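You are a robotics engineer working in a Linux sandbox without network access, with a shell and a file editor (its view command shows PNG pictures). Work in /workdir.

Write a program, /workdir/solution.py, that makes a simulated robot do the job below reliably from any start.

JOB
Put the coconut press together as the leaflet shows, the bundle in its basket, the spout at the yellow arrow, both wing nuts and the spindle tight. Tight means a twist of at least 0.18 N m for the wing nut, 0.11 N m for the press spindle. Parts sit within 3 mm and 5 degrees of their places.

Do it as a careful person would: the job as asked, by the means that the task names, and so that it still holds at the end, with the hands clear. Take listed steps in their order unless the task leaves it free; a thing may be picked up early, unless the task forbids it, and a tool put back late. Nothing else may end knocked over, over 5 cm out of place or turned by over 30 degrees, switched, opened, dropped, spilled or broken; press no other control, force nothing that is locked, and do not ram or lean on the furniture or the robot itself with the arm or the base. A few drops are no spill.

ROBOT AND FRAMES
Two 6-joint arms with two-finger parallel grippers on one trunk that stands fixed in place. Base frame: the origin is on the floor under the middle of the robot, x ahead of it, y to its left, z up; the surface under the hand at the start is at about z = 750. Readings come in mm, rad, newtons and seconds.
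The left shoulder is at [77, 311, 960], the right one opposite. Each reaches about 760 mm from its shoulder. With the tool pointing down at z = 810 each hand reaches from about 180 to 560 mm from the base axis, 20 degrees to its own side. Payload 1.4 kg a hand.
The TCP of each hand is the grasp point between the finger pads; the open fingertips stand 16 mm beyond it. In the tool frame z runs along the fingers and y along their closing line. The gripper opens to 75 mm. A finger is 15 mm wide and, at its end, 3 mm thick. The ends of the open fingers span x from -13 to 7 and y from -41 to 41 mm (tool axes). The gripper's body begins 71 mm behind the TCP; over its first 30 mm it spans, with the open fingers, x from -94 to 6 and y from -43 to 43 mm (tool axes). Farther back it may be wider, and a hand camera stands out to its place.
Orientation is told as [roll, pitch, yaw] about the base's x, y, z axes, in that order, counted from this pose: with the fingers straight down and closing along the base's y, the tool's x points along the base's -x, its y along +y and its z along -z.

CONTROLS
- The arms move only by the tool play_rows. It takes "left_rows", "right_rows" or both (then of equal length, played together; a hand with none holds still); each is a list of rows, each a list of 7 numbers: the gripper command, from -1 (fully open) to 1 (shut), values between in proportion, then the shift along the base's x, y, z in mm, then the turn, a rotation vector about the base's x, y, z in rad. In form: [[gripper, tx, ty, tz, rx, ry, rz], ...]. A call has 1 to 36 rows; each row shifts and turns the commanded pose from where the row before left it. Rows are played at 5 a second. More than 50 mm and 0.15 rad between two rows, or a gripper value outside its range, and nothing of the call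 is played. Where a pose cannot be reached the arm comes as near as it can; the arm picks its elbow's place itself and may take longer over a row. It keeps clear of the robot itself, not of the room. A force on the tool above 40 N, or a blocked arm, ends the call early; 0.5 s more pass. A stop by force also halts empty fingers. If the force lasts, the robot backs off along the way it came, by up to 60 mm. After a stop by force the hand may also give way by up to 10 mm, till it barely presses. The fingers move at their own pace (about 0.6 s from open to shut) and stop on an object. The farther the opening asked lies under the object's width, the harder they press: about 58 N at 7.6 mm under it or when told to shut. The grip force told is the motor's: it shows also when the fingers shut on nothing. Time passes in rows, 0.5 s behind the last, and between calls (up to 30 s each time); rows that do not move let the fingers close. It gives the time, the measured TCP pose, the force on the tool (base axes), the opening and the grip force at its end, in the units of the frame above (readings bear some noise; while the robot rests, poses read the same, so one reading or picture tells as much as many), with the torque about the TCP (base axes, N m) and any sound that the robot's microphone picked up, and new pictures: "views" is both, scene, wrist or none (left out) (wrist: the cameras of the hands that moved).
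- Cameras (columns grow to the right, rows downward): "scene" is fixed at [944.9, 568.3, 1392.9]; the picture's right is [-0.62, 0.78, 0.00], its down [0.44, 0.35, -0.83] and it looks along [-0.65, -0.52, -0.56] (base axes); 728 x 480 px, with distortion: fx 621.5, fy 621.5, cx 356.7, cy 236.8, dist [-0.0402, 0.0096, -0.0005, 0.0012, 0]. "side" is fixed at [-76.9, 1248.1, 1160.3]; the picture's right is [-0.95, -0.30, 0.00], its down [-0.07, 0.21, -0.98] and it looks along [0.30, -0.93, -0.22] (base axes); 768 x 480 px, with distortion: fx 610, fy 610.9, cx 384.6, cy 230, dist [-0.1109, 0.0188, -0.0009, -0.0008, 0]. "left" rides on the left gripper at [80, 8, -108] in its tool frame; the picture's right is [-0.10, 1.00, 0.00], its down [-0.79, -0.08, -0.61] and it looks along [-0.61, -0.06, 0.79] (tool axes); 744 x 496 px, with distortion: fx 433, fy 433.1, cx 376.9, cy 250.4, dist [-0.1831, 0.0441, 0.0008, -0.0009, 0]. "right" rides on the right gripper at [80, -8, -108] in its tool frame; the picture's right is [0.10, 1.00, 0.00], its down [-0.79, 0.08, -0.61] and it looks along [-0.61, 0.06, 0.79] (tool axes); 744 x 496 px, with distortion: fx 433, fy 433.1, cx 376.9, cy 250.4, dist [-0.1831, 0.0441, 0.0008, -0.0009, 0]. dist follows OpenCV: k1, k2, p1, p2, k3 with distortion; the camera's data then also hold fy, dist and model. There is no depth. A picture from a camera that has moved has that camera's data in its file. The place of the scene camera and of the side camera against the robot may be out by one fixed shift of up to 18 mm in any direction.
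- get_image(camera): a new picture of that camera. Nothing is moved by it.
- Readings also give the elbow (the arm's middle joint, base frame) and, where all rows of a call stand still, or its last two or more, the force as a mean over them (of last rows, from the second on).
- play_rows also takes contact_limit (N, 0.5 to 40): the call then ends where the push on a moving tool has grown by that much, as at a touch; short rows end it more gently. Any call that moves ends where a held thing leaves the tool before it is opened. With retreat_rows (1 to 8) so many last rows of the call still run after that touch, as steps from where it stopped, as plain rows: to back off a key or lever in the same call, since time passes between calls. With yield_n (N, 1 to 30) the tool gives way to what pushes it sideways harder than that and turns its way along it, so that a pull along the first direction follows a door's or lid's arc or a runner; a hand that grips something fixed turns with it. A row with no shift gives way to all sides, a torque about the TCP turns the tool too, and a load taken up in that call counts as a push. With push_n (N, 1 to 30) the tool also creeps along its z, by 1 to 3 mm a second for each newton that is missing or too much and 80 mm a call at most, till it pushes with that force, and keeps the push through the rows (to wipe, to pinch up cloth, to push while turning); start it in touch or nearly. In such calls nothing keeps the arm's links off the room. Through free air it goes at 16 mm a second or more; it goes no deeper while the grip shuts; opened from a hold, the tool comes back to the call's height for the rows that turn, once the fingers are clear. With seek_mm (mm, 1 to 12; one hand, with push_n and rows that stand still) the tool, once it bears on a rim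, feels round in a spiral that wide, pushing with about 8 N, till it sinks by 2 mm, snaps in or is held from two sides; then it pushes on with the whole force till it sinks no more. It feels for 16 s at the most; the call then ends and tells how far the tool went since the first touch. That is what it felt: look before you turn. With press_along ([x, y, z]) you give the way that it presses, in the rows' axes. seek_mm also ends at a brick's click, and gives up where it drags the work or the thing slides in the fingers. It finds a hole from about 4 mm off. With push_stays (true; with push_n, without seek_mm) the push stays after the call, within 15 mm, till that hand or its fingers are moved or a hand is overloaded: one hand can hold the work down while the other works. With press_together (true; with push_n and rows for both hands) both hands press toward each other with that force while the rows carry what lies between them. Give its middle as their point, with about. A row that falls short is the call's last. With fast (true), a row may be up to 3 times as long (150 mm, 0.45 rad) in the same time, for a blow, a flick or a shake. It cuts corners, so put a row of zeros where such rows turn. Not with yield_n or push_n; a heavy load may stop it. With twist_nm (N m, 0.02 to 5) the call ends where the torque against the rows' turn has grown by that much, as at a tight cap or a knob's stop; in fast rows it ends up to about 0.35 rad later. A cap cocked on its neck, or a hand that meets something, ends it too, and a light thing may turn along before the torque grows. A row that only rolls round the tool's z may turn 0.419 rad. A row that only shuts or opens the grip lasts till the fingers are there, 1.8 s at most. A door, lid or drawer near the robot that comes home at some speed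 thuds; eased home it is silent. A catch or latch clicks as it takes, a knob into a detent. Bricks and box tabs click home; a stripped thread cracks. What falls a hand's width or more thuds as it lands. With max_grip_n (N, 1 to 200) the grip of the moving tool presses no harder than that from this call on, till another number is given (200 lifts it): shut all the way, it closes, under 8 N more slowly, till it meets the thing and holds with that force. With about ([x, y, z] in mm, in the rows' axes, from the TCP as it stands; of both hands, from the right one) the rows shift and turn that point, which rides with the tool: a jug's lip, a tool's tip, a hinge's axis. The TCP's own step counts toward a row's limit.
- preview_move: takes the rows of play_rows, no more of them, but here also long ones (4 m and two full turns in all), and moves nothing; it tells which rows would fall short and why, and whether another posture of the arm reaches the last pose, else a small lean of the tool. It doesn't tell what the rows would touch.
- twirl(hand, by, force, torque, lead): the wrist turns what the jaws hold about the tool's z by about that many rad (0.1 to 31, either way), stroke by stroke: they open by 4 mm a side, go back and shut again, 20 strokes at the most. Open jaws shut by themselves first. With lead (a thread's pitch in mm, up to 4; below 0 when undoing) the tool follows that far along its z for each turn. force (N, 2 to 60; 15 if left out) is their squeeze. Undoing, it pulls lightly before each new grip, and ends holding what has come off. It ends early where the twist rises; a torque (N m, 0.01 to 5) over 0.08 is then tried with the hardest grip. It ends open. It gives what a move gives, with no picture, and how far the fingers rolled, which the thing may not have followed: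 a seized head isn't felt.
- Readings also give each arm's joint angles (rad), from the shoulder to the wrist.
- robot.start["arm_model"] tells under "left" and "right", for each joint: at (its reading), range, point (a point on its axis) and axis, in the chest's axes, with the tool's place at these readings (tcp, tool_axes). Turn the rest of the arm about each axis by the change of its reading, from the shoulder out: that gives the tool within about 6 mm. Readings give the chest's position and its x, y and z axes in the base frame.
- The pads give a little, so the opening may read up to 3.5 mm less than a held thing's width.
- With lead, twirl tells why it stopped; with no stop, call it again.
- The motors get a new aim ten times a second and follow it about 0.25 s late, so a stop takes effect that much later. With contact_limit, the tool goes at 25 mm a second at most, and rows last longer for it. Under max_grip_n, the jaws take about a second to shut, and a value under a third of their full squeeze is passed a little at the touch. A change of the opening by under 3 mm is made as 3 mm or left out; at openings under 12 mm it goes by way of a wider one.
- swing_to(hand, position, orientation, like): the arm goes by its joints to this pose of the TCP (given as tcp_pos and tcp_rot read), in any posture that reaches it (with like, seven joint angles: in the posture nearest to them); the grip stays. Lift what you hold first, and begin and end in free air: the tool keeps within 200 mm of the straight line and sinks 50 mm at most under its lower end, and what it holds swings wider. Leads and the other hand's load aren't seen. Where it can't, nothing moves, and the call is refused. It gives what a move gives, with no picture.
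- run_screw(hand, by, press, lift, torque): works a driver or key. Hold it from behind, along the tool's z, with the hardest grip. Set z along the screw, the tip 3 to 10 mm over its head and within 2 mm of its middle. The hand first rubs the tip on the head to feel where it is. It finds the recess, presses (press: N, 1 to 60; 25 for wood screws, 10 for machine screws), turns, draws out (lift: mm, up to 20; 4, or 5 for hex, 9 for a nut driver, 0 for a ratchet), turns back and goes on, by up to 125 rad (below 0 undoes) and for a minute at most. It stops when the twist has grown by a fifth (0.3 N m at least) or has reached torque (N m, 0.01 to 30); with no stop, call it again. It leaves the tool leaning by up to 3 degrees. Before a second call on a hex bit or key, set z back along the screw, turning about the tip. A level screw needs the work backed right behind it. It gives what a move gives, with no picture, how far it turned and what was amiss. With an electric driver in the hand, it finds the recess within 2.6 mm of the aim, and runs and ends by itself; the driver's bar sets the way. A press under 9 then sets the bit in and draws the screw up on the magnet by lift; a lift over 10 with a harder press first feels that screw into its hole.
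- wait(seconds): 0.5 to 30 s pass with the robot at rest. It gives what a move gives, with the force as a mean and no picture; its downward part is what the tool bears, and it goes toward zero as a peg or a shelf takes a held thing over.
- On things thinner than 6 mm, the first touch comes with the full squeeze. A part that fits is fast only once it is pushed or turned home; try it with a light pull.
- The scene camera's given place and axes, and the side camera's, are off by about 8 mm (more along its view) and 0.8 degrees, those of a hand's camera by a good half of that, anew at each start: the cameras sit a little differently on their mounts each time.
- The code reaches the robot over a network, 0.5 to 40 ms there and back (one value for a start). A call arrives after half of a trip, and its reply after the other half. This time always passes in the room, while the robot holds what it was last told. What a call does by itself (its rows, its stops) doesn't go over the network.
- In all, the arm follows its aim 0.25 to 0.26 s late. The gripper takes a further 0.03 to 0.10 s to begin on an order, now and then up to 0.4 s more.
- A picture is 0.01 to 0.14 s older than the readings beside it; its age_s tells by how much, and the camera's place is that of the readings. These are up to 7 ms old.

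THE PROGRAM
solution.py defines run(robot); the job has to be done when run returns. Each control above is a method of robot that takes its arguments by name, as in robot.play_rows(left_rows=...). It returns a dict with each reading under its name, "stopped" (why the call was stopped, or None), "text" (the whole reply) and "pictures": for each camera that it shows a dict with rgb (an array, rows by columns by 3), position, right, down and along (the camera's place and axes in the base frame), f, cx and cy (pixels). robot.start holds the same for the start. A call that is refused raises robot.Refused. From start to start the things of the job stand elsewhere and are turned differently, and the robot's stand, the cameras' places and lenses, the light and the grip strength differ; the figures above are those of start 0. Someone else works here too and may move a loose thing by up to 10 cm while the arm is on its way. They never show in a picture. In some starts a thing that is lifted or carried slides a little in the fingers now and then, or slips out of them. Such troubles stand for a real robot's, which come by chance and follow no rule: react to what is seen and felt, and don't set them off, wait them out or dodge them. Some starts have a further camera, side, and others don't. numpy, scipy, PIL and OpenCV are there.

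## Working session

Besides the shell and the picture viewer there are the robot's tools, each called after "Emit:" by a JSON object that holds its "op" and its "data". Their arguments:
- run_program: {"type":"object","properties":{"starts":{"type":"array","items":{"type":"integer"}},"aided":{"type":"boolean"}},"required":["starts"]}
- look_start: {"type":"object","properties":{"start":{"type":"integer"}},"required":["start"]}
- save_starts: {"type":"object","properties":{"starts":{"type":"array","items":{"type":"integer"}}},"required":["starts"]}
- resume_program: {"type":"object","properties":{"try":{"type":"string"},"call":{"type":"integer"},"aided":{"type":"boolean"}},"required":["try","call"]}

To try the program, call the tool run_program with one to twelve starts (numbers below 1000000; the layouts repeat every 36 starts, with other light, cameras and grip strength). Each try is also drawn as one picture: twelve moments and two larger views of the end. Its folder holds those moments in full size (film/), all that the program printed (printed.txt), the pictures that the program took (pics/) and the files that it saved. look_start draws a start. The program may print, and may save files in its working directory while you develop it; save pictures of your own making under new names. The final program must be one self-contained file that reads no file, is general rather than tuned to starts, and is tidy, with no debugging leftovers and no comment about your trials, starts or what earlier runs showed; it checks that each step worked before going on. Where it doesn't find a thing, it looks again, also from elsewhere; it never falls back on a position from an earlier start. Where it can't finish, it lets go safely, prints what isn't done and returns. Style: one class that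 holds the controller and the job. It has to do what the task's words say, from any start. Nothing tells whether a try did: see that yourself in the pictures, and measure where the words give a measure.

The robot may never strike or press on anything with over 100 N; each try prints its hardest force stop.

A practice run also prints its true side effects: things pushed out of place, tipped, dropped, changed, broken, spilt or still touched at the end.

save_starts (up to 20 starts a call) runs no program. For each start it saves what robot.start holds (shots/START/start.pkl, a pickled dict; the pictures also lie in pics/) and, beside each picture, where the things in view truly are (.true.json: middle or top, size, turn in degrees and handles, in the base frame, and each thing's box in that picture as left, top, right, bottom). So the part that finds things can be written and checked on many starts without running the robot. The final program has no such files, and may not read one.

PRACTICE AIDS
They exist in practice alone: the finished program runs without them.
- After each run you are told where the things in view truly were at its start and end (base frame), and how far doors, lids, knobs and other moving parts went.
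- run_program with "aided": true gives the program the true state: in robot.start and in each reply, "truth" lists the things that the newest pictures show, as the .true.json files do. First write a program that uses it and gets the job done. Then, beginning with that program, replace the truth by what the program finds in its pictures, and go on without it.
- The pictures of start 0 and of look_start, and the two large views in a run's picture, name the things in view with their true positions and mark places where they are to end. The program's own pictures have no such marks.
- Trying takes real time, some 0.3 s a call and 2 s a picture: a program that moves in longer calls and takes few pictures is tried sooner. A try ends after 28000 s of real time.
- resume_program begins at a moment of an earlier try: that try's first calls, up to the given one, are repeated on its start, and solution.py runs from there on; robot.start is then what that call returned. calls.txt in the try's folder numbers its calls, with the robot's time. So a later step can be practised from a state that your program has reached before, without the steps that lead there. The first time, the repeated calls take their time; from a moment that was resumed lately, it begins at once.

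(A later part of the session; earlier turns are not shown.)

```bash
cd /workdir; grep -v " see " runs/011_start0/log.txt | cut -c1-210 | head -90
```

```text
   2    0.0 ===== pan
   3    2.4 travel r [ 298. -414. 1044.]  err [-0.4 0.8 -1.5 0.4 0.4 -0.2] cpu0.0
   4    6.0 travel l [461. 249. 913.]  err [-0.0 0.4 1.0 0.1 -0.2 -0.1] cpu0.0
   5    6.0 plan_grip pan => left m0.77 tcp[-17. -61.  26.] z[ 0.13 -0.19 -0.97] x[-0.06  0.98 -0.2 ] stopNone cpu0.3
   6    8.3 travel l [413. 249. 824.]  err [-0.4 0.2 -1.3 0.1 0.3 -0.2] cpu0.1
   9   10.5   miss [-1.1 2.0 -0.3 -0.1 0.0 0.2] [ 3. 12.  3. -4. -3.  5.]
   9   10.5   miss [-1.1 2.0 -0.3 -0.1 0.0 0.2] [ 3. 12.  3. -4. -3.  5.]
  12   14.6 take left pan => (True, 'F[ 0.8  0.6 -3.1] M[0.   0.06 0.  ] o3.0', '[-2.0 -6.2 7.7 8.4 -0.2 0.5]', array([ -1., -21., -12., -12.,  -5.,  -3.])) cpu0.6
  13   22.3 travel l [393. -41. 817.]  err [1.4 -5.0 1.1 -1.2 -0.5 -0.1] cpu2.0
  16   22.3   miss [-1.2 -5.9 12.0 -1.6 -0.4 -0.5] [ -5.   7. -16.  16.  17.  -7.]
  17   24.2   miss [2.5 -5.4 4.2 -1.5 -0.9 0.2] [ -4.  16. -19.  28.  14.  -1.]
  18   25.7   miss [1.2 -0.1 -6.1 -0.2 0.0 0.2] [-2.  7. -3. 14. 17.  2.]
  19   27.2   miss [-0.8 0.2 -5.3 0.2 0.1 -0.1] [ -4.   5. -11.  18.  15.   3.]
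  20   28.7   miss [1.1 -0.7 -1.6 -0.2 -0.3 0.1] [-3.  6. -9. 22. 14.  1.]
  21   30.3   miss [-1.2 1.1 -2.8 0.3 0.4 0.0] [ -3.   2. -11.  18.  16.   2.]
  22   31.8   miss [0.3 0.8 -1.4 0.0 -0.0 0.1] [ -2.   6. -20.  26.  14.   1.]
  23   33.3   miss [-0.2 -0.1 0.6 0.2 0.1 -0.1] [-3. -3.  2.  9. 14.  2.]
  25   33.3   miss [-0.5 -0.2 0.4 0.1 0.6 -0.1] [-3. -3.  2.  9. 14.  2.]
  25   33.3   miss [-0.5 -0.2 0.4 0.1 0.6 -0.1] [-3. -3.  2.  9. 14.  2.]
  25   33.3   miss [-0.5 -0.2 0.4 0.1 0.6 -0.1] [-3. -3.  2.  9. 14.  2.]
  26   35.4 lower left => 11.5 of 16.0 F[-0.6  0.6  0.5] M[-0.05  0.13 -0.01] o3.0 rel[-0.6 -0.4 15.8 0.1 0.5 -0.1] cpu0.0
  27   36.7 lower left => 0.3 of 6.8 F[ 2.1 -2.8  3.5] M[0.06 0.22 0.07] o3.0 rel[-0.4 -1.1 15.3 -0.2 0.4 -0.0] cpu0.0
  32   40.8 sits pan => (True, array([ 0.54, -0.22, 15.64]), 'y0.4 l0.4') cpu0.0
  32   40.8 ===== basket
  33   44.2 travel l [309. 258. 911.]  err [-0.7 -0.1 -0.5 -0.1 0.3 -0.1] cpu0.1
  34   44.2 plan_grip basket => left m0.97 tcp[-10. -47.  69.] z[-0.01 -0.21 -0.98] x[ 0.07  0.98 -0.21] stopNone cpu1.1
  35   48.3 travel l [342. 290. 870.]  err [-0.2 -0.6 0.0 -0.1 0.1 -0.0] cpu0.0
  38   50.5   miss [-0.1 1.4 -0.6 -0.0 0.1 0.2] [ 2.  8.  7. -3. -3.  1.]
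  38   50.5   miss [-0.1 1.4 -0.6 -0.0 0.1 0.2] [ 2.  8.  7. -3. -3.  1.]
  41   54.6 take left basket => (True, 'F[ 0.6  0.5 -3. ] M[ 0.02 -0.11  0.01] o4.2', '[-4.0 -0.8 -0.8 1.1 0.1 -0.2]', array([  2., -16., -12.,  13.,  -1.,   0.])) cpu0.5
  42   61.1 travel l [356.  64. 874.]  err [-1.7 2.8 0.2 0.3 0.2 -0.1] cpu0.1
  44   66.1 travel r [ 436. -133.  910.]  err [3.9 0.3 2.7 0.1 -1.2 0.0] cpu0.1
  46   66.1   miss [-3.4 2.8 12.2 0.3 0.1 -0.2] [ -0.   7.  -4. -10.   2.  -0.]
  47   67.9   miss [-2.8 1.1 0.1 0.3 0.7 -0.0] [ -2.   1.   5. -18.  -3.   5.]
  48   69.5   miss [0.5 -0.9 -0.4 -0.0 -0.4 -0.1] [ -5.   2.   2. -11.  -7.   5.]
  49   71.0   miss [0.1 0.1 -0.5 -0.1 0.0 -0.2] [ -3.   2.   2. -10.  -4.   9.]
  49   71.0   miss [0.1 0.1 -0.5 -0.1 0.0 -0.2] [ -3.   2.   2. -10.  -4.   9.]
  51   71.0   miss [0.2 -0.2 -0.4 0.0 -0.0 -0.3] [ -3.   2.   2. -10.  -4.   9.]
  51   71.0   miss [0.2 -0.2 -0.4 0.0 -0.0 -0.3] [ -3.   2.   2. -10.  -4.   9.]
  51   71.0   miss [0.2 -0.2 -0.4 0.0 -0.0 -0.3] [ -3.   2.   2. -10.  -4.   9.]
  52   73.2 lower left => 15.1 of 16.0 F[-0.1  0.  -0.6] M[ 0.07  0.09 -0.02] o4.2 rel[0.3 1.0 26.5 0.1 -0.0 -150.1] cpu0.0
  53   74.7 lower left => 8.4 of 15.5 F[0.9 0.7 6.1] M[ 0.09  0.12 -0.02] o4.2 rel[0.5 -0.2 18.2 -0.0 -0.2 -150.0] cpu0.0
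  58   78.8 sits basket => (False, array([ 0.95, -0.02, 18.72]), 'y-149.8 l0.3') cpu0.0
  59   83.8 travel r [ 297. -416. 1044.]  err [-1.1 1.0 -1.0 0.1 0.5 0.3] cpu0.1
  60   87.1 travel l [412.  58. 908.]  err [-0.4 -0.3 1.6 -0.1 -0.2 0.0] cpu0.1
  61   87.1 plan_grip basket => left m0.98 tcp[-26.  41.  69.] z[-0.04 -0.18 -0.98] x[ 0.19  0.96 -0.18] stopNone cpu1.2
  62   96.0 travel l [439.  25. 879.]  err [0.1 0.8 0.5 0.2 -0.2 -0.1] cpu0.2
  65   98.2   miss [1.1 0.5 1.7 0.3 -0.1 -0.2] [  2.   9.  15. -13. -10.   8.]
  65   98.2   miss [1.1 0.5 1.7 0.3 -0.1 -0.2] [  2.   9.  15. -13. -10.   8.]
  68  102.3 take left basket => (True, 'F[ 0.6  0.7 -2.9] M[-0.03 -0.11 -0.02] o4.2', '[-2.5 -0.9 0.2 1.1 0.8 -0.3]', array([  3., -34.,   1.,  -0.,  -3.,   2.])) cpu0.7
  69  110.2 travel l [368.  71. 872.]  err [-1.9 3.0 -2.8 0.6 0.4 -0.3] cpu0.7
  71  115.4 travel r [382. -87. 867.]  err [-0.6 -0.7 -1.2 -0.1 0.4 -0.1] cpu0.1
  73  115.4   miss [-2.7 2.3 9.1 0.4 0.6 -1.0] [ -2. -18.  -4.  -8.   2.  13.]
  74  117.2   miss [-2.0 1.1 0.3 0.4 0.6 -0.2] [ -1.  -1.  10. -21.   6.   9.]
  75  118.7   miss [-0.0 1.5 -1.2 0.0 -0.3 0.1] [-2.  5. -4. -7.  2.  9.]
  76  120.2   miss [0.9 -0.1 -0.1 -0.0 -0.0 0.1] [ -1.   0.   4. -13.   3.   9.]
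  77  121.8   miss [0.3 0.6 1.0 -0.2 -0.2 0.0] [ 0.  8. -3. -7.  4. 10.]
  77  121.8   miss [0.3 0.6 1.0 -0.2 -0.2 0.0] [ 0.  8. -3. -7.  4. 10.]
  79  121.8   miss [0.2 0.5 1.7 -0.3 -0.3 -0.6] [ 0.  8. -3. -7.  4. 10.]
  79  121.8   miss [0.2 0.5 1.7 -0.3 -0.3 -0.6] [ 0.  8. -3. -7.  4. 10.]
  79  121.8   miss [0.2 0.5 1.7 -0.3 -0.3 -0.6] [ 0.  8. -3. -7.  4. 10.]
  80  124.0 lower left => 16.7 of 16.0 F[ 0.5 -0.1 -1.2] M[0.08 0.06 0.  ] o4.2 rel[-0.7 1.1 27.1 -0.1 -0.2 -30.6] cpu0.0
  81  125.5 lower left => 8.7 of 16.1 F[-1.3  0.2  3.6] M[0.07 0.14 0.01] o4.2 rel[0.2 -1.1 18.8 -0.4 -0.4 -30.5] cpu0.0
  84  127.4   miss [-0.5 2.3 5.9 -0.0 0.3 -1.2] [  0. -22. -15.  -0.  -0.   6.]
  84  127.4   miss [-0.5 2.3 5.9 -0.0 0.3 -1.2] [  0. -22. -15.  -0.  -0.   6.]
  85  129.2   miss [-0.6 2.5 0.6 0.3 0.2 0.0] [  6.   5.   1. -11.   4.   8.]
  86  130.7   miss [0.6 1.2 0.3 0.2 0.0 0.0] [  7.   4.   4. -11.   3.  10.]
  87  132.2   miss [-1.0 1.1 -1.2 0.0 0.1 -0.1] [ 7.  6. -5. -5.  5. 12.]
  88  133.7   miss [0.2 -0.7 0.5 0.1 0.1 0.1] [  5.   1.   7. -14.   4.   7.]
  88  133.7   miss [0.2 -0.7 0.5 0.1 0.1 0.1] [  5.   1.   7. -14.   4.   7.]
  90  133.7   miss [1.0 0.0 0.8 0.2 0.1 0.1] [  5.   1.   7. -14.   4.   7.]
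  90  133.7   miss [1.0 0.0 0.8 0.2 0.1 0.1] [  5.   1.   7. -14.   4.   7.]
  91  135.6   miss [-0.4 1.0 -1.4 0.1 0.4 -0.1] [  8.  -3.   8. -17.   7.  11.]
  92  137.1   miss [-0.6 0.4 1.2 -0.2 -0.2 -0.4] [ 7.  8. -1. -9.  6. 16.]
  92  137.1   miss [-0.6 0.4 1.2 -0.2 -0.2 -0.4] [ 7.  8. -1. -9.  6. 16.]
  93  139.0 lower left => 16.5 of 16.0 F[ 1.4 -1.2  0.4] M[ 0.07  0.09 -0.04] o4.2 rel[-0.8 0.2 26.8 -0.2 -0.1 -30.2] cpu0.0
  94  140.5 lower left => 9.0 of 15.8 F[ 0.8 -0.7  5. ] M[ 0.03  0.23 -0.03] o4.2 rel[-0.7 -0.4 17.9 -0.2 -0.2 -30.1] cpu0.0
  99  144.6 sits basket => (False, array([-1.5 ,  0.31, 19.31]), 'y-30.0 l0.2') cpu0.0
 100  149.7 travel r [ 298. -417. 1043.]  err [-0.5 0.2 -0.6 0.0 0.1 0.1] cpu0.1
 101  151.8 travel l [380.  47. 920.]  err [0.0 -0.4 2.1 -0.4 -0.0 0.1] cpu0.1
 102  151.8 plan_grip basket => left m0.97 tcp[-26.  41.  69.] z[ 0.19  0.06 -0.98] x[-0.93 -0.31 -0.2 ] stopNone cpu1.3
 103  155.1 travel l [364.  68. 877.]  err [0.1 0.5 -1.5 0.2 0.3 -0.1] cpu0.1
 106  157.3   miss [0.3 -0.5 2.7 0.1 0.2 0.1] [ -0.   9.  18. -18.   8.  -5.]
 107  158.7   miss [0.4 -0.1 0.8 -0.1 0.1 -0.2] [ 1. -4. 12. -8.  5.  0.]
 110  162.7 take left basket => (True, 'F[-1.5  1.5 -3.4] M[ 0.06 -0.02  0.03] o4.2', '[-2.6 -1.9 -1.0 1.8 0.4 -0.5]', array([  2., -24., -10.,  -7.,  -3.,   2.])) cpu0.6
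 111  164.3 travel l [369.  72. 875.]  err [-1.3 3.3 -0.1 0.3 0.4 -0.3] cpu0.1
 113  169.3 travel r [380. -83. 844.]  err [-1.4 -0.6 -1.1 -0.2 0.4 0.1] cpu0.1
 115  169.3   miss [-0.1 3.5 13.5 0.1 0.2 -0.4] [  8.   7. -20.   3.   9.  16.]
 116  171.1   miss [-0.1 3.0 0.6 0.1 0.3 -0.1] [10.  6.  1. -9.  8. 14.]
 117  172.6   miss [-0.6 -1.1 -0.8 0.2 -0.1 0.1] [  5.   3.   3. -10.   3.   8.]
```

```bash
cd /workdir && wc -l src/*.py tools/*.py && cat src/a_geom.py src/b_edges.py
```

```text
   281 src/a_geom.py
   191 src/b_edges.py
   124 src/c_hand.py
    93 src/d_parts.py
   144 src/f_belief.py
   128 src/g_move.py
    92 src/h_look.py
   146 src/i_grasp.py
    80 src/j_fit.py
    17 tools/aid.py
    51 tools/ba.py
    55 tools/basefit.py
     4 tools/build.py
    59 tools/dev.py
    25 tools/e1.py
    27 tools/e2.py
    24 tools/e3.py
    27 tools/e4.py
    30 tools/e5.py
    46 tools/e6.py
     5 tools/e7.py
    11 tools/env.py
    60 tools/fing.py
    12 tools/kin.py
    41 tools/kinfit.py
    76 tools/lib0.py
    27 tools/models.py
    12 tools/mont.py
    13 tools/t.py
     8 tools/t2.py
     8 tools/truth.py
  1917 total
from itertools import accumulate
from types import SimpleNamespace as Record

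import cv2
import numpy as np
from scipy.linalg import block_diag
from scipy.spatial import ConvexHull
from scipy.spatial.transform import Rotation

norm = np.linalg.norm
X, Y, Z = np.eye(3)


# ---------------------------------------------------------------- poses (4 x 4, mm and rad)

def unit(v):
    return v / np.maximum(norm(v, axis=-1, keepdims=True), 1e-9)


def turn(vector):
    return Rotation.from_rotvec(vector).as_matrix()


def turn_of(matrix):
    return Rotation.from_matrix(matrix).as_rotvec()


def pose(at=(0, 0, 0), axes=np.eye(3)):
    at, axes = np.asarray(at, float), np.asarray(axes, float)
    T = np.zeros(np.broadcast_shapes(at.shape[:-1], axes.shape[:-2]) + (4, 4))
    T[..., :3, :3], T[..., :3, 3], T[..., 3, 3] = axes, at, 1
    return T


def spun(vector):
    return pose(axes=turn(vector))


def inverse(T):
    return np.linalg.inv(T)


def carry(T, points):
    """Points taken along by a pose, or by each of many poses."""
    return np.asarray(points, float) @ np.swapaxes(T[..., :3, :3], -1, -2) + (T[..., None, :3, 3] if T.ndim > 2
                                                                              else T[:3, 3])


def nudged(T, step):
    """T shifted by step[:3] and turned about its own origin by step[3:], both in the outer axes."""
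    return pose(T[:3, 3] + step[..., :3], turn(step[..., 3:]) @ T[:3, :3])


def step_between(A, B):
    return np.r_[B[:3, 3] - A[:3, 3], turn_of(B[:3, :3] @ A[:3, :3].T)]


def turn_onto(a, b):
    """The shortest turn that takes direction a to direction b."""
    return unit(np.cross(a, b)) * np.arctan2(norm(np.cross(a, b)), a @ b)


def wrapped(angle):
    return (angle + np.pi) % (2 * np.pi) - np.pi


def yaw_of(T):
    return np.arctan2(T[1, 0], T[0, 0])


def lean_of(T):
    return np.arccos(np.clip(T[2, 2], -1, 1))


def lever(arm):
    """Turns the step of a pose into the step of a point that rides on it at the end of this arm."""
    return np.block([[np.eye(3), np.cross(arm, np.eye(3))], [np.zeros((3, 3)), np.eye(3)]])


def raised(T, height):
    return pose(np.multiply.outer(height, Z)) @ T


def about_z(angles):
    return spun(np.multiply.outer(angles, Z))


def circle(count):
    return np.arange(count) * 2 * np.pi / count


def between(knots, where):
    """Rows on the straight lines from knot to knot; where counts in knots."""
    return np.stack([np.interp(where, np.arange(len(knots)), column) for column in np.transpose(knots)], -1)


# ---------------------------------------------------------------- solids

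def drum(radius, low, high, paint, bore=0., top=None, at=np.eye(4)):
    """A cylinder or cone along z, x^2 + y^2 <= a + b z + c z^2; with a bore it has a wall of even thickness."""
    slope = 0. if top is None else (top - radius) / (high - low)
    start, wall = radius - slope * low, radius - bore if bore else 0.
    return Record(kind='drum', paint=paint, at=at, back=inverse(at), low=low, high=high, wall=wall, slope=slope,
                  start=start, quadrics=[(r * r, 2 * r * slope, slope ** 2) for r in (start, start - wall)])


def ball(radius, middle, paint):
    return Record(kind='ball', paint=paint, at=pose(middle), back=inverse(pose(middle)), low=-radius, high=radius,
                  wall=0., quadrics=[(radius ** 2, 0., -1.)])


def hull(corners, paint, rounding=0.):
    corners = np.array(corners, float)
    mesh = ConvexHull(corners)
    planes = mesh.equations
    creases = [corners[np.delete(mesh.simplices[i], k)] for i, around in enumerate(mesh.neighbors)
               for k, j in enumerate(around) if i < j and planes[i, :3] @ planes[j, :3] < .94]
    return Record(kind='hull', paint=paint, corners=corners, creases=np.array(creases), rounding=rounding,
                  planes=planes[np.unique(planes.round(3) + 0., axis=0, return_index=True)[1]])


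def block(xs, ys, zs, paint, rounding=0.):
    return hull([(x, y, z) for x in xs for y in ys for z in zs], paint, rounding)


def distance(solid, points):
    """Signed distance from the points to a solid; beside a hull's edges it errs on the short side."""
    if solid.kind == 'hull':
        return (points @ solid.planes[:, :3].T + solid.planes[:, 3]).max(-1)
    p = carry(solid.back, points)
    if solid.kind == 'ball':
        return norm(p, axis=-1) - solid.high
    r, z = np.hypot(p[..., 0], p[..., 1]), p[..., 2]
    across = r - solid.start - solid.slope * np.clip(z, solid.low, solid.high)
    if solid.wall:
        across = np.maximum(across, -across - solid.wall)
    along = np.maximum(solid.low - z, z - solid.high)
    return np.minimum(np.maximum(across, along), 0) + np.hypot(np.maximum(across, 0), np.maximum(along, 0))


def first_hit(solid, eye, rays):
    """How far each unit ray from the eye goes before it meets the solid (inf if it does not)."""
    with np.errstate(divide='ignore', invalid='ignore'):
        if solid.kind == 'hull':
            rate = rays @ solid.planes[:, :3].T
            t = -(solid.planes[:, :3] @ eye + solid.planes[:, 3]) / rate
            enter, leave = np.where(rate < 0, t, -np.inf).max(1), np.where(rate >= 0, t, np.inf).min(1)
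            return np.where((enter < leave) & (enter > 0), enter, np.inf)
        e, d = carry(solid.back, eye), rays @ solid.back[:3, :3].T
        t0, t1 = (solid.low - e[2]) / d[:, 2], (solid.high - e[2]) / d[:, 2]
        enter, leave = np.maximum(np.minimum(t0, t1), 0), np.maximum(t0, t1)
        terms = [(d[:, 0] ** 2 + d[:, 1] ** 2 - c * d[:, 2] ** 2, d[:, :2] @ e[:2] - (b / 2 + c * e[2]) * d[:, 2],
                  e[:2] @ e[:2] - a - b * e[2] - c * e[2] ** 2) for a, b, c in solid.quadrics]
        A, B, C = terms[0]
        t = np.where((A * enter + 2 * B) * enter + C <= 0, enter, (-B - np.sqrt(B * B - A * C)) / A)
        good = t >= enter
        if solid.wall:
            A, B, C = terms[1]
            t = np.where((A * t + 2 * B) * t + C < 0, (np.sqrt(B * B - A * C) - B) / A, t)
            good &= t >= enter
        return np.where(good & (t <= leave), t, np.inf)


def along_lines(lines, spacing):
    """Points and tangents along straight lines given by their two ends."""
    span = lines[:, 1] - lines[:, 0]
    counts = np.maximum(np.round(norm(span, axis=1) / spacing), 1).astype(int)
    which = np.repeat(np.arange(len(lines)), counts)
    share = (np.arange(len(which)) - (np.cumsum(counts) - counts)[which] + .5) / counts[which]
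    return lines[which, 0] + share[:, None] * span[which], unit(span)[which]


def along_circle(radius, z, spacing):
    angles = circle(max(int(2 * np.pi * radius / spacing), 8))
    c, s = np.cos(angles), np.sin(angles)
    return np.stack([radius * c, radius * s, z + 0 * c], 1), np.stack([-s, c, 0 * c], 1)


def contour(solid, eye, spacing):
    """Points and tangents of a solid's creases and of its outline as seen from the eye."""
    if solid.kind == 'hull':
        return along_lines(solid.creases, spacing)
    e = carry(solid.back, eye)
    if solid.kind == 'ball':
        ahead = solid.high ** 2 / norm(e)
        frame = solid.at @ spun(turn_onto(Z, unit(e)))
        pieces = [along_circle(np.sqrt(max(solid.high ** 2 - ahead ** 2, 0)), ahead, spacing)]
    else:
        frame = solid.at
        ends = [(solid.start + solid.slope * z, z) for z in (solid.low, solid.high)]
        pieces = [along_circle(r, z, spacing) for outer, z in ends for r in {outer, outer - solid.wall} if r > 1]
        cosine = (solid.start + solid.slope * e[2]) / max(np.hypot(e[0], e[1]), 1e-6)
        if abs(cosine) < 1:
            sides = np.arctan2(e[1], e[0]) + np.arccos(cosine) * np.array([1, -1])
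            pieces.append(along_lines(np.array([[(r * np.cos(a), r * np.sin(a), z) for r, z in ends]
                                                for a in sides]), spacing))
    points, tangents = (np.concatenate(part) for part in zip(*pieces))
    return carry(frame, points), tangents @ frame[:3, :3].T


def thinned(points, spacing):
    return points[np.unique(np.round(points / spacing), axis=0, return_index=True)[1]]


def shape(solids, **more):
    """Solids that make one rigid thing, with points on its skin and a box and a ball that bound it."""
    eyes = carry(about_z(circle(6)), [[900., 100., 300.]])[:, 0]
    points = np.vstack([contour(solid, eye, 4)[0] for solid in solids for eye in eyes])
    middle = (points.min(0) + points.max(0)) / 2
    return Record(solids=solids, middle=middle, half=np.ptp(points, axis=0) / 2, skin=thinned(points, 9),
                  radius=norm(points - middle, axis=1).max() + 3, **more)


def cast(bodies, eye, rays):
    """Range and paint of what each ray meets first among the bodies, which are pairs of a pose and a shape."""
    ranges, paints = np.full(len(rays), np.inf), np.full(len(rays), '', 'U8')
    for T, body in bodies:
        toward = carry(T, body.middle) - eye
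        rows = np.flatnonzero(toward @ toward - (rays @ toward) ** 2 < body.radius ** 2)
        if len(rows):
            local_eye, local_rays = carry(inverse(T), eye), rays[rows] @ T[:3, :3]
            for solid in body.solids:
                t = first_hit(solid, local_eye, local_rays)
                nearer = t < ranges[rows]
                ranges[rows[nearer]], paints[rows[nearer]] = t[nearer], solid.paint
    return ranges, paints


def clearance(bodies, points, radii=0., most=30.):
    """For each set of balls (the last axis but one of points), the room between them and the bodies."""
    room = np.broadcast_to(most + radii, points.shape[:-1]).flatten()
    flat = points.reshape(-1, 3)
    low, high = flat.min(0, initial=np.inf), flat.max(0, initial=-np.inf)
    for T, body in bodies:
        middle = carry(T, body.middle)
        if norm(middle - np.clip(middle, low, high)) < body.radius + most + np.max(radii):
            local = carry(inverse(T), flat)
            x, y, z = (np.abs(local - body.middle) - body.half).T
            rows = np.flatnonzero((x < room) & (y < room) & (z < room))
            if len(rows):
                room[rows] = np.min([room[rows]] + [distance(solid, local[rows]) for solid in body.solids], 0)
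    return (room.reshape(points.shape[:-1]) - radii).min(-1)


# ---------------------------------------------------------------- cameras

def to_pixels(lens, points):
    """Pixels of points given in the camera's frame; what is behind it lands far outside the picture."""
    fx, fy, cx, cy, k1, k2, p1, p2, k3 = lens
    depth = np.maximum(points[..., 2], 1e-3)
    x, y = np.clip(points[..., 0] / depth, -3, 3), np.clip(points[..., 1] / depth, -3, 3)
    rr = np.minimum(x * x + y * y, 2.2)
    gain = 1 + rr * (k1 + rr * (k2 + rr * k3))
    return np.stack([fx * (x * gain + 2 * p1 * x * y + p2 * (rr + 2 * x * x)) + cx,
                     fy * (y * gain + 2 * p2 * x * y + p1 * (rr + 2 * y * y)) + cy], -1)


def to_rays(lens, pixels):
    pixels = np.asarray(pixels, float)
    rays = np.concatenate([(pixels - lens[2:4]) / lens[:2], np.ones(pixels.shape[:-1] + (1,))], -1)
    for _ in range(12):
        rays[..., :2] += (pixels - to_pixels(lens, rays)) / lens[:2]
    return unit(rays)


def lens_of(picture):
    return np.r_[picture['f'], picture.get('fy', picture['f']), picture['cx'], picture['cy'],
                 picture.get('dist', np.zeros(5))]


def told_pose(picture):
    axes = np.array([picture['right'], picture['down'], picture['along']]).T
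    return pose(picture['position'], turn(turn_of(axes)))


def sample(image, pixels):
    flat = np.asarray(pixels, np.float32).reshape(-1, 2)
    padded = np.resize(flat, (-(-len(flat) // 512), 512, 2))
    values = cv2.remap(image, padded, None, cv2.INTER_LINEAR, borderMode=cv2.BORDER_REPLICATE)
    return values.reshape((-1,) + image.shape[2:])[:len(flat)].reshape(np.shape(pixels)[:-1] + image.shape[2:])


# ---------------------------------------------------------------- matching edges in pictures

def ramp(value, low, high):
    return np.clip((value - low) / (high - low), 0, 1)


def paint_share(paint, rgb):
    """How much (0 to 1) the colours look like a paint."""
    r, g, b = np.moveaxis(np.log(rgb + 8), -1, 0)
    if paint == 'green':
        return ramp(g - r, .03, .22)
    if paint == 'brass':
        return ramp(g - b - 1.3 * np.abs(r - g), .15, .42)
    if paint == 'red':
        return ramp(r - g - 1.2 * np.abs(g - b), .12, .45)
    if paint == 'black':
        return ramp(-np.maximum(r, g), -5., -4.55) * ramp(-np.abs(r - g), -.36, -.22)
    if paint == 'pale':
        return ramp(-np.abs(r - g), -.24, -.14) * ramp(g, 4.2, 4.7)
    return np.ones(r.shape)


def prepare(picture):
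    """A picture with its lens and its colour gradients."""
    rgb = cv2.GaussianBlur(np.asarray(picture['rgb'], np.float32), (0, 0), .7)
    return Record(rgb=rgb, lens=lens_of(picture), told=told_pose(picture), size=np.array(rgb.shape[1::-1]),
                  dx=cv2.Sobel(rgb, -1, 1, 0, scale=1 / 8), dy=cv2.Sobel(rgb, -1, 0, 1, scale=1 / 8))


def in_picture(view, pixels, margin=3):
    return ((pixels > margin) & (pixels < view.size - 1 - margin)).all(-1)


def project_edges(view, camera, T, points, tangents):
    """Pixels and normals of edge points, and how far they move along these per step of their pose T."""
    world = carry(T, points)
    local = carry(inverse(camera), world)
    pixels = to_pixels(view.lens, local)
    rates = (to_pixels(view.lens, local[:, None] + .05 * camera[:3, :3]) - pixels[:, None]) / .05
    heading = np.einsum('ni,nij->nj', tangents @ T[:3, :3].T, rates)
    normals = unit(heading[:, ::-1] * [1, -1])
    pull = np.einsum('nij,nj->ni', rates, normals)
    return Record(world=world, pixels=pixels, normals=normals, length=norm(heading, axis=1),
                  rates=np.hstack([pull, np.cross(world - T[:3, 3], pull)]))


def subset(record, chosen):
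    return Record(**{name: value[chosen] for name, value in vars(record).items()})


def edge_candidates(view, edges, reach):
    """For each edge point, the offsets along its normal at which the picture has a fitting edge, and their worth."""
    steps = np.arange(-reach - 2, reach + 3)
    spots = edges.pixels[:, None] + steps[:, None] * edges.normals[:, None]
    aside = 1.5 * edges.normals[:, None, ::-1] * [1, -1]
    dx, dy = ((sample(d, spots) + sample(d, spots + aside) + sample(d, spots - aside)) / 3 for d in (view.dx, view.dy))
    nx, ny = edges.normals.T[:, :, None, None]
    rgb = sample(view.rgb, spots)
    rise = dx * nx + dy * ny
    size, skew = (norm(d - .55 * d.mean(-1, keepdims=True), axis=-1) for d in (rise, dx * ny - dy * nx))
    clean = np.maximum(size - skew, 0)
    worth = clean ** 2 / (clean ** 2 + (1.2 + rgb.mean(-1) / 70) ** 2)
    for paint in set(edges.paint) - {'steel'}:
        rows = edges.paint == paint
        if paint in ('shade', 'black'):
            worth[rows] *= np.where(rise[rows].sum(-1) > 0, 1, .1)
        if paint != 'shade':
            share = paint_share(paint, rgb[rows])
            inside = np.maximum(np.roll(share, 2, 1), np.roll(share, 3, 1))
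            outside = np.minimum(np.roll(share, -2, 1), np.roll(share, -3, 1))
            worth[rows] *= (.15 + .85 * inside) * (1 - (.3 if paint == 'black' else .7) * outside)
    left, middle, right = size[:, 1:-3], size[:, 2:-2], size[:, 3:-1]
    worth = worth[:, 2:-2] * ((middle > left) & (middle >= right))
    worth *= np.minimum(1, 1.6 * middle / (cv2.dilate(size, np.ones((1, 9)))[:, 2:-2] + 1e-6))
    offsets = steps[2:-2] + np.clip((right - left) / np.maximum(4 * middle - 2 * left - 2 * right, 1e-6), -.5, .5)
    best = np.argsort(-worth, axis=1)[:, :3 + reach // 6]
    return np.take_along_axis(offsets, best, 1), np.take_along_axis(worth, best, 1)


DICE = np.random.default_rng(0).normal(size=(1200, 7)) * (np.arange(1200) > 0)[:, None]


def match_edges(view, edges, spread, mean=np.zeros(6), reach=None):
    """The step of a pose (a priori mean, with covariance spread) that lays its edges on those of the picture.

    A seventh unknown lets outlines look a little fatter or thinner than they are."""
    values, vectors = np.linalg.eigh(spread)
    root = vectors * np.sqrt(np.maximum(values, 1e-12))
    rates = np.hstack([edges.rates @ root, .2 * edges.outline[:, None]])
    shift = edges.rates @ mean
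    blur = np.percentile(norm(rates, axis=1), 80)
    start = np.r_[np.linalg.solve(root, -mean), 0]
    wide = reach is None
    offsets, worth = edge_candidates(view, edges, int(np.clip(3 * blur + 3, 4, 60)) if wide else reach)
    offsets = offsets - shift[:, None]
    weight = edges.weight * min(1, 60 / edges.weight.sum())

    def nearest(guesses, width):
        miss = offsets - (guesses @ rates.T)[..., None]
        vote = worth * np.exp(-.5 * np.minimum((miss / width) ** 2, 50))
        pick = vote.argmax(-1)[..., None]
        return np.take_along_axis(miss, pick, -1)[..., 0], np.take_along_axis(vote, pick, -1)[..., 0]

    def refine(guesses, first_width):
        for width in np.r_[first_width, np.geomspace(first_width, .8, 8)]:
            miss, vote = nearest(guesses, width)
            pull = vote * weight * edges.trust / (.55 * width) ** 2
            normal = np.swapaxes(pull[..., None] * rates, 1, 2) @ rates + np.eye(7)
            guesses = guesses + np.linalg.solve(normal, ((pull * miss) @ rates - guesses)[..., None])[..., 0]
        best = np.argmax(nearest(guesses, 1.2)[1] @ weight - .12 * (guesses ** 2).sum(1))
        return guesses[best], normal[best]

    guess, scatter = start, 1.2 * np.eye(7)
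    for _ in range(2 if wide and blur > .8 else 0):
        width = max(1.5, .2 * np.percentile(norm(rates @ scatter, axis=1), 80))
        throws = guess + DICE @ scatter.T
        grid = np.arange(-64, 65)
        table = (worth[..., None] * np.exp(-.5 * np.minimum(((offsets[..., None] - grid) / width) ** 2, 50))).max(1)
        cells = np.clip(np.round(throws @ rates.T), -64, 64).astype(int) + 64
        merit = table[np.arange(len(table)), cells] @ weight - .12 * (throws ** 2).sum(1)
        guess, normal = refine(np.vstack([guess, throws[np.argsort(-merit)[:14]]]), width)
        scatter = np.linalg.cholesky(np.linalg.inv(.5 * np.eye(7) + normal / 200))
    guess = refine(guess[None], 1.5)[0]
    miss, vote = (a[0] for a in nearest(guess[None], 1.))
    step = mean + root @ guess[:6]
    full = np.hstack([edges.rates, rates[:, 6:]])
    pull = vote * weight * edges.trust / .45 ** 2
    normal = full.T @ (pull[:, None] * full)
    vector = full.T @ (pull * (miss + full @ np.r_[step, guess[6]]))
    fat = normal[:6, 6] / (normal[6, 6] + 1)
    return Record(step=step, match=vote @ weight / weight.sum(), votes=vote, misses=miss,
                  surprise=norm(guess), information=normal[:6, :6] - np.outer(fat, normal[6, :6]),
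                  vector=vector[:6] - fat * vector[6])


def visible_edges(view, camera, T, body, others=(), most=400):
    """The edge points of a body that the camera should see; the normals of outline points point outward."""
    eye = camera[:3, 3]
    scale = norm(carry(T, body.middle) - eye) / view.lens[0]
    pieces = [contour(solid, carry(inverse(T), eye), max(3.5 * scale, 1.2)) for solid in body.solids]
    points, tangents = (np.concatenate(part) for part in zip(*pieces))
    edges = project_edges(view, camera, T, points, tangents)
    counts = [len(piece[0]) for piece in pieces]
    edges.paint = np.repeat([solid.paint for solid in body.solids], counts)
    edges.rounding = np.repeat([getattr(solid, 'rounding', 0.) for solid in body.solids], counts)
    share = np.cumsum(np.minimum(edges.length * scale, 1))
    edges = subset(edges, in_picture(view, edges.pixels) & (np.diff(np.floor(share), prepend=-1) > 0))
    away = norm(edges.world - eye, axis=1)
    aside = edges.rates[:, :3] / np.maximum(norm(edges.rates[:, :3], axis=1, keepdims=True) ** 2, 1e-9)
    rays = unit(np.vstack([edges.world + k * aside for k in (0, 1, -1)]) - eye)
    ranges, paints = (a.reshape(3, -1) for a in cast([(T, body), *others], eye, rays))
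    behind = ranges - away
    edges.outline = (behind[1:].max(0) > 4 + 6 * scale) * 1.
    side = np.where(behind[1] >= behind[2], 1., -1.)
    own = paints == edges.paint
    side = np.where((edges.outline == 0) & (own[1] != own[2]), np.where(own[2], 1., -1.), side)
    shaded = np.zeros(paints.shape, bool)
    if 'green' in edges.paint:
        above = carry(inverse(T), eye + np.minimum(ranges, 1e4).reshape(-1, 1) * rays + .1 * Z)
        clear = np.min([distance(solid, above) for solid in body.solids if solid.paint == 'green'], 0)
        shaded = (paints == 'green') & (clear.reshape(3, -1) < .05)
        side = np.where((edges.outline == 0) & own[1] & own[2] & (shaded[1] != shaded[2]), np.where(shaded[2], 1., -1.), side)
    edges.normals, edges.rates = edges.normals * side[:, None], edges.rates * side[:, None]
    inset = edges.outline * edges.rounding * (np.abs(unit(aside) @ T[:3, :3]).sum(1) - 1)
    edges.pixels = edges.pixels - (inset * norm(edges.rates[:, :3], axis=1))[:, None] * edges.normals
    distinct = np.where(side > 0, paints[1], paints[2]) != edges.paint
    wall = np.where(side > 0, shaded[2], shaded[1]) & (edges.paint == 'green')
    edges.paint = np.where(wall, 'shade', np.where(distinct, edges.paint, 'steel'))
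    edges.trust = np.where(wall, .15, np.where(edges.outline > 0, 1., .4))
    edges.weight = np.where(distinct, 1., np.where(edges.outline > 0, .7, getattr(body, 'creases', .5)))
    seen = np.flatnonzero((behind[0] > -.6) & (behind[1:].min(0) > -4 - 6 * scale) & (edges.weight > 0))
    return subset(edges, seen[np.unique(np.linspace(0, len(seen) - 1, min(most, len(seen))).astype(int))])



def fit_shape(view, camera, T, body, spread, others=()):
    """The pose near T at which a body's edges lie on those of the picture; None if too little of it is in view."""
    found, reach, fit = T, None, None
    for _ in range(4):
        edges = visible_edges(view, camera, found, body, others)
        if len(edges.weight) < 25:
            return None
        fit = match_edges(view, edges, spread, step_between(found, T), reach)
        fit.vector = fit.vector + fit.information @ step_between(T, found)
        fit.T, fit.edges = nudged(found, fit.step), edges
        moved = np.abs(edges.rates @ fit.step).max()
        if moved < 1.5:
            break
        found, reach = fit.T, None if moved > 8 else 4
    return fit
```

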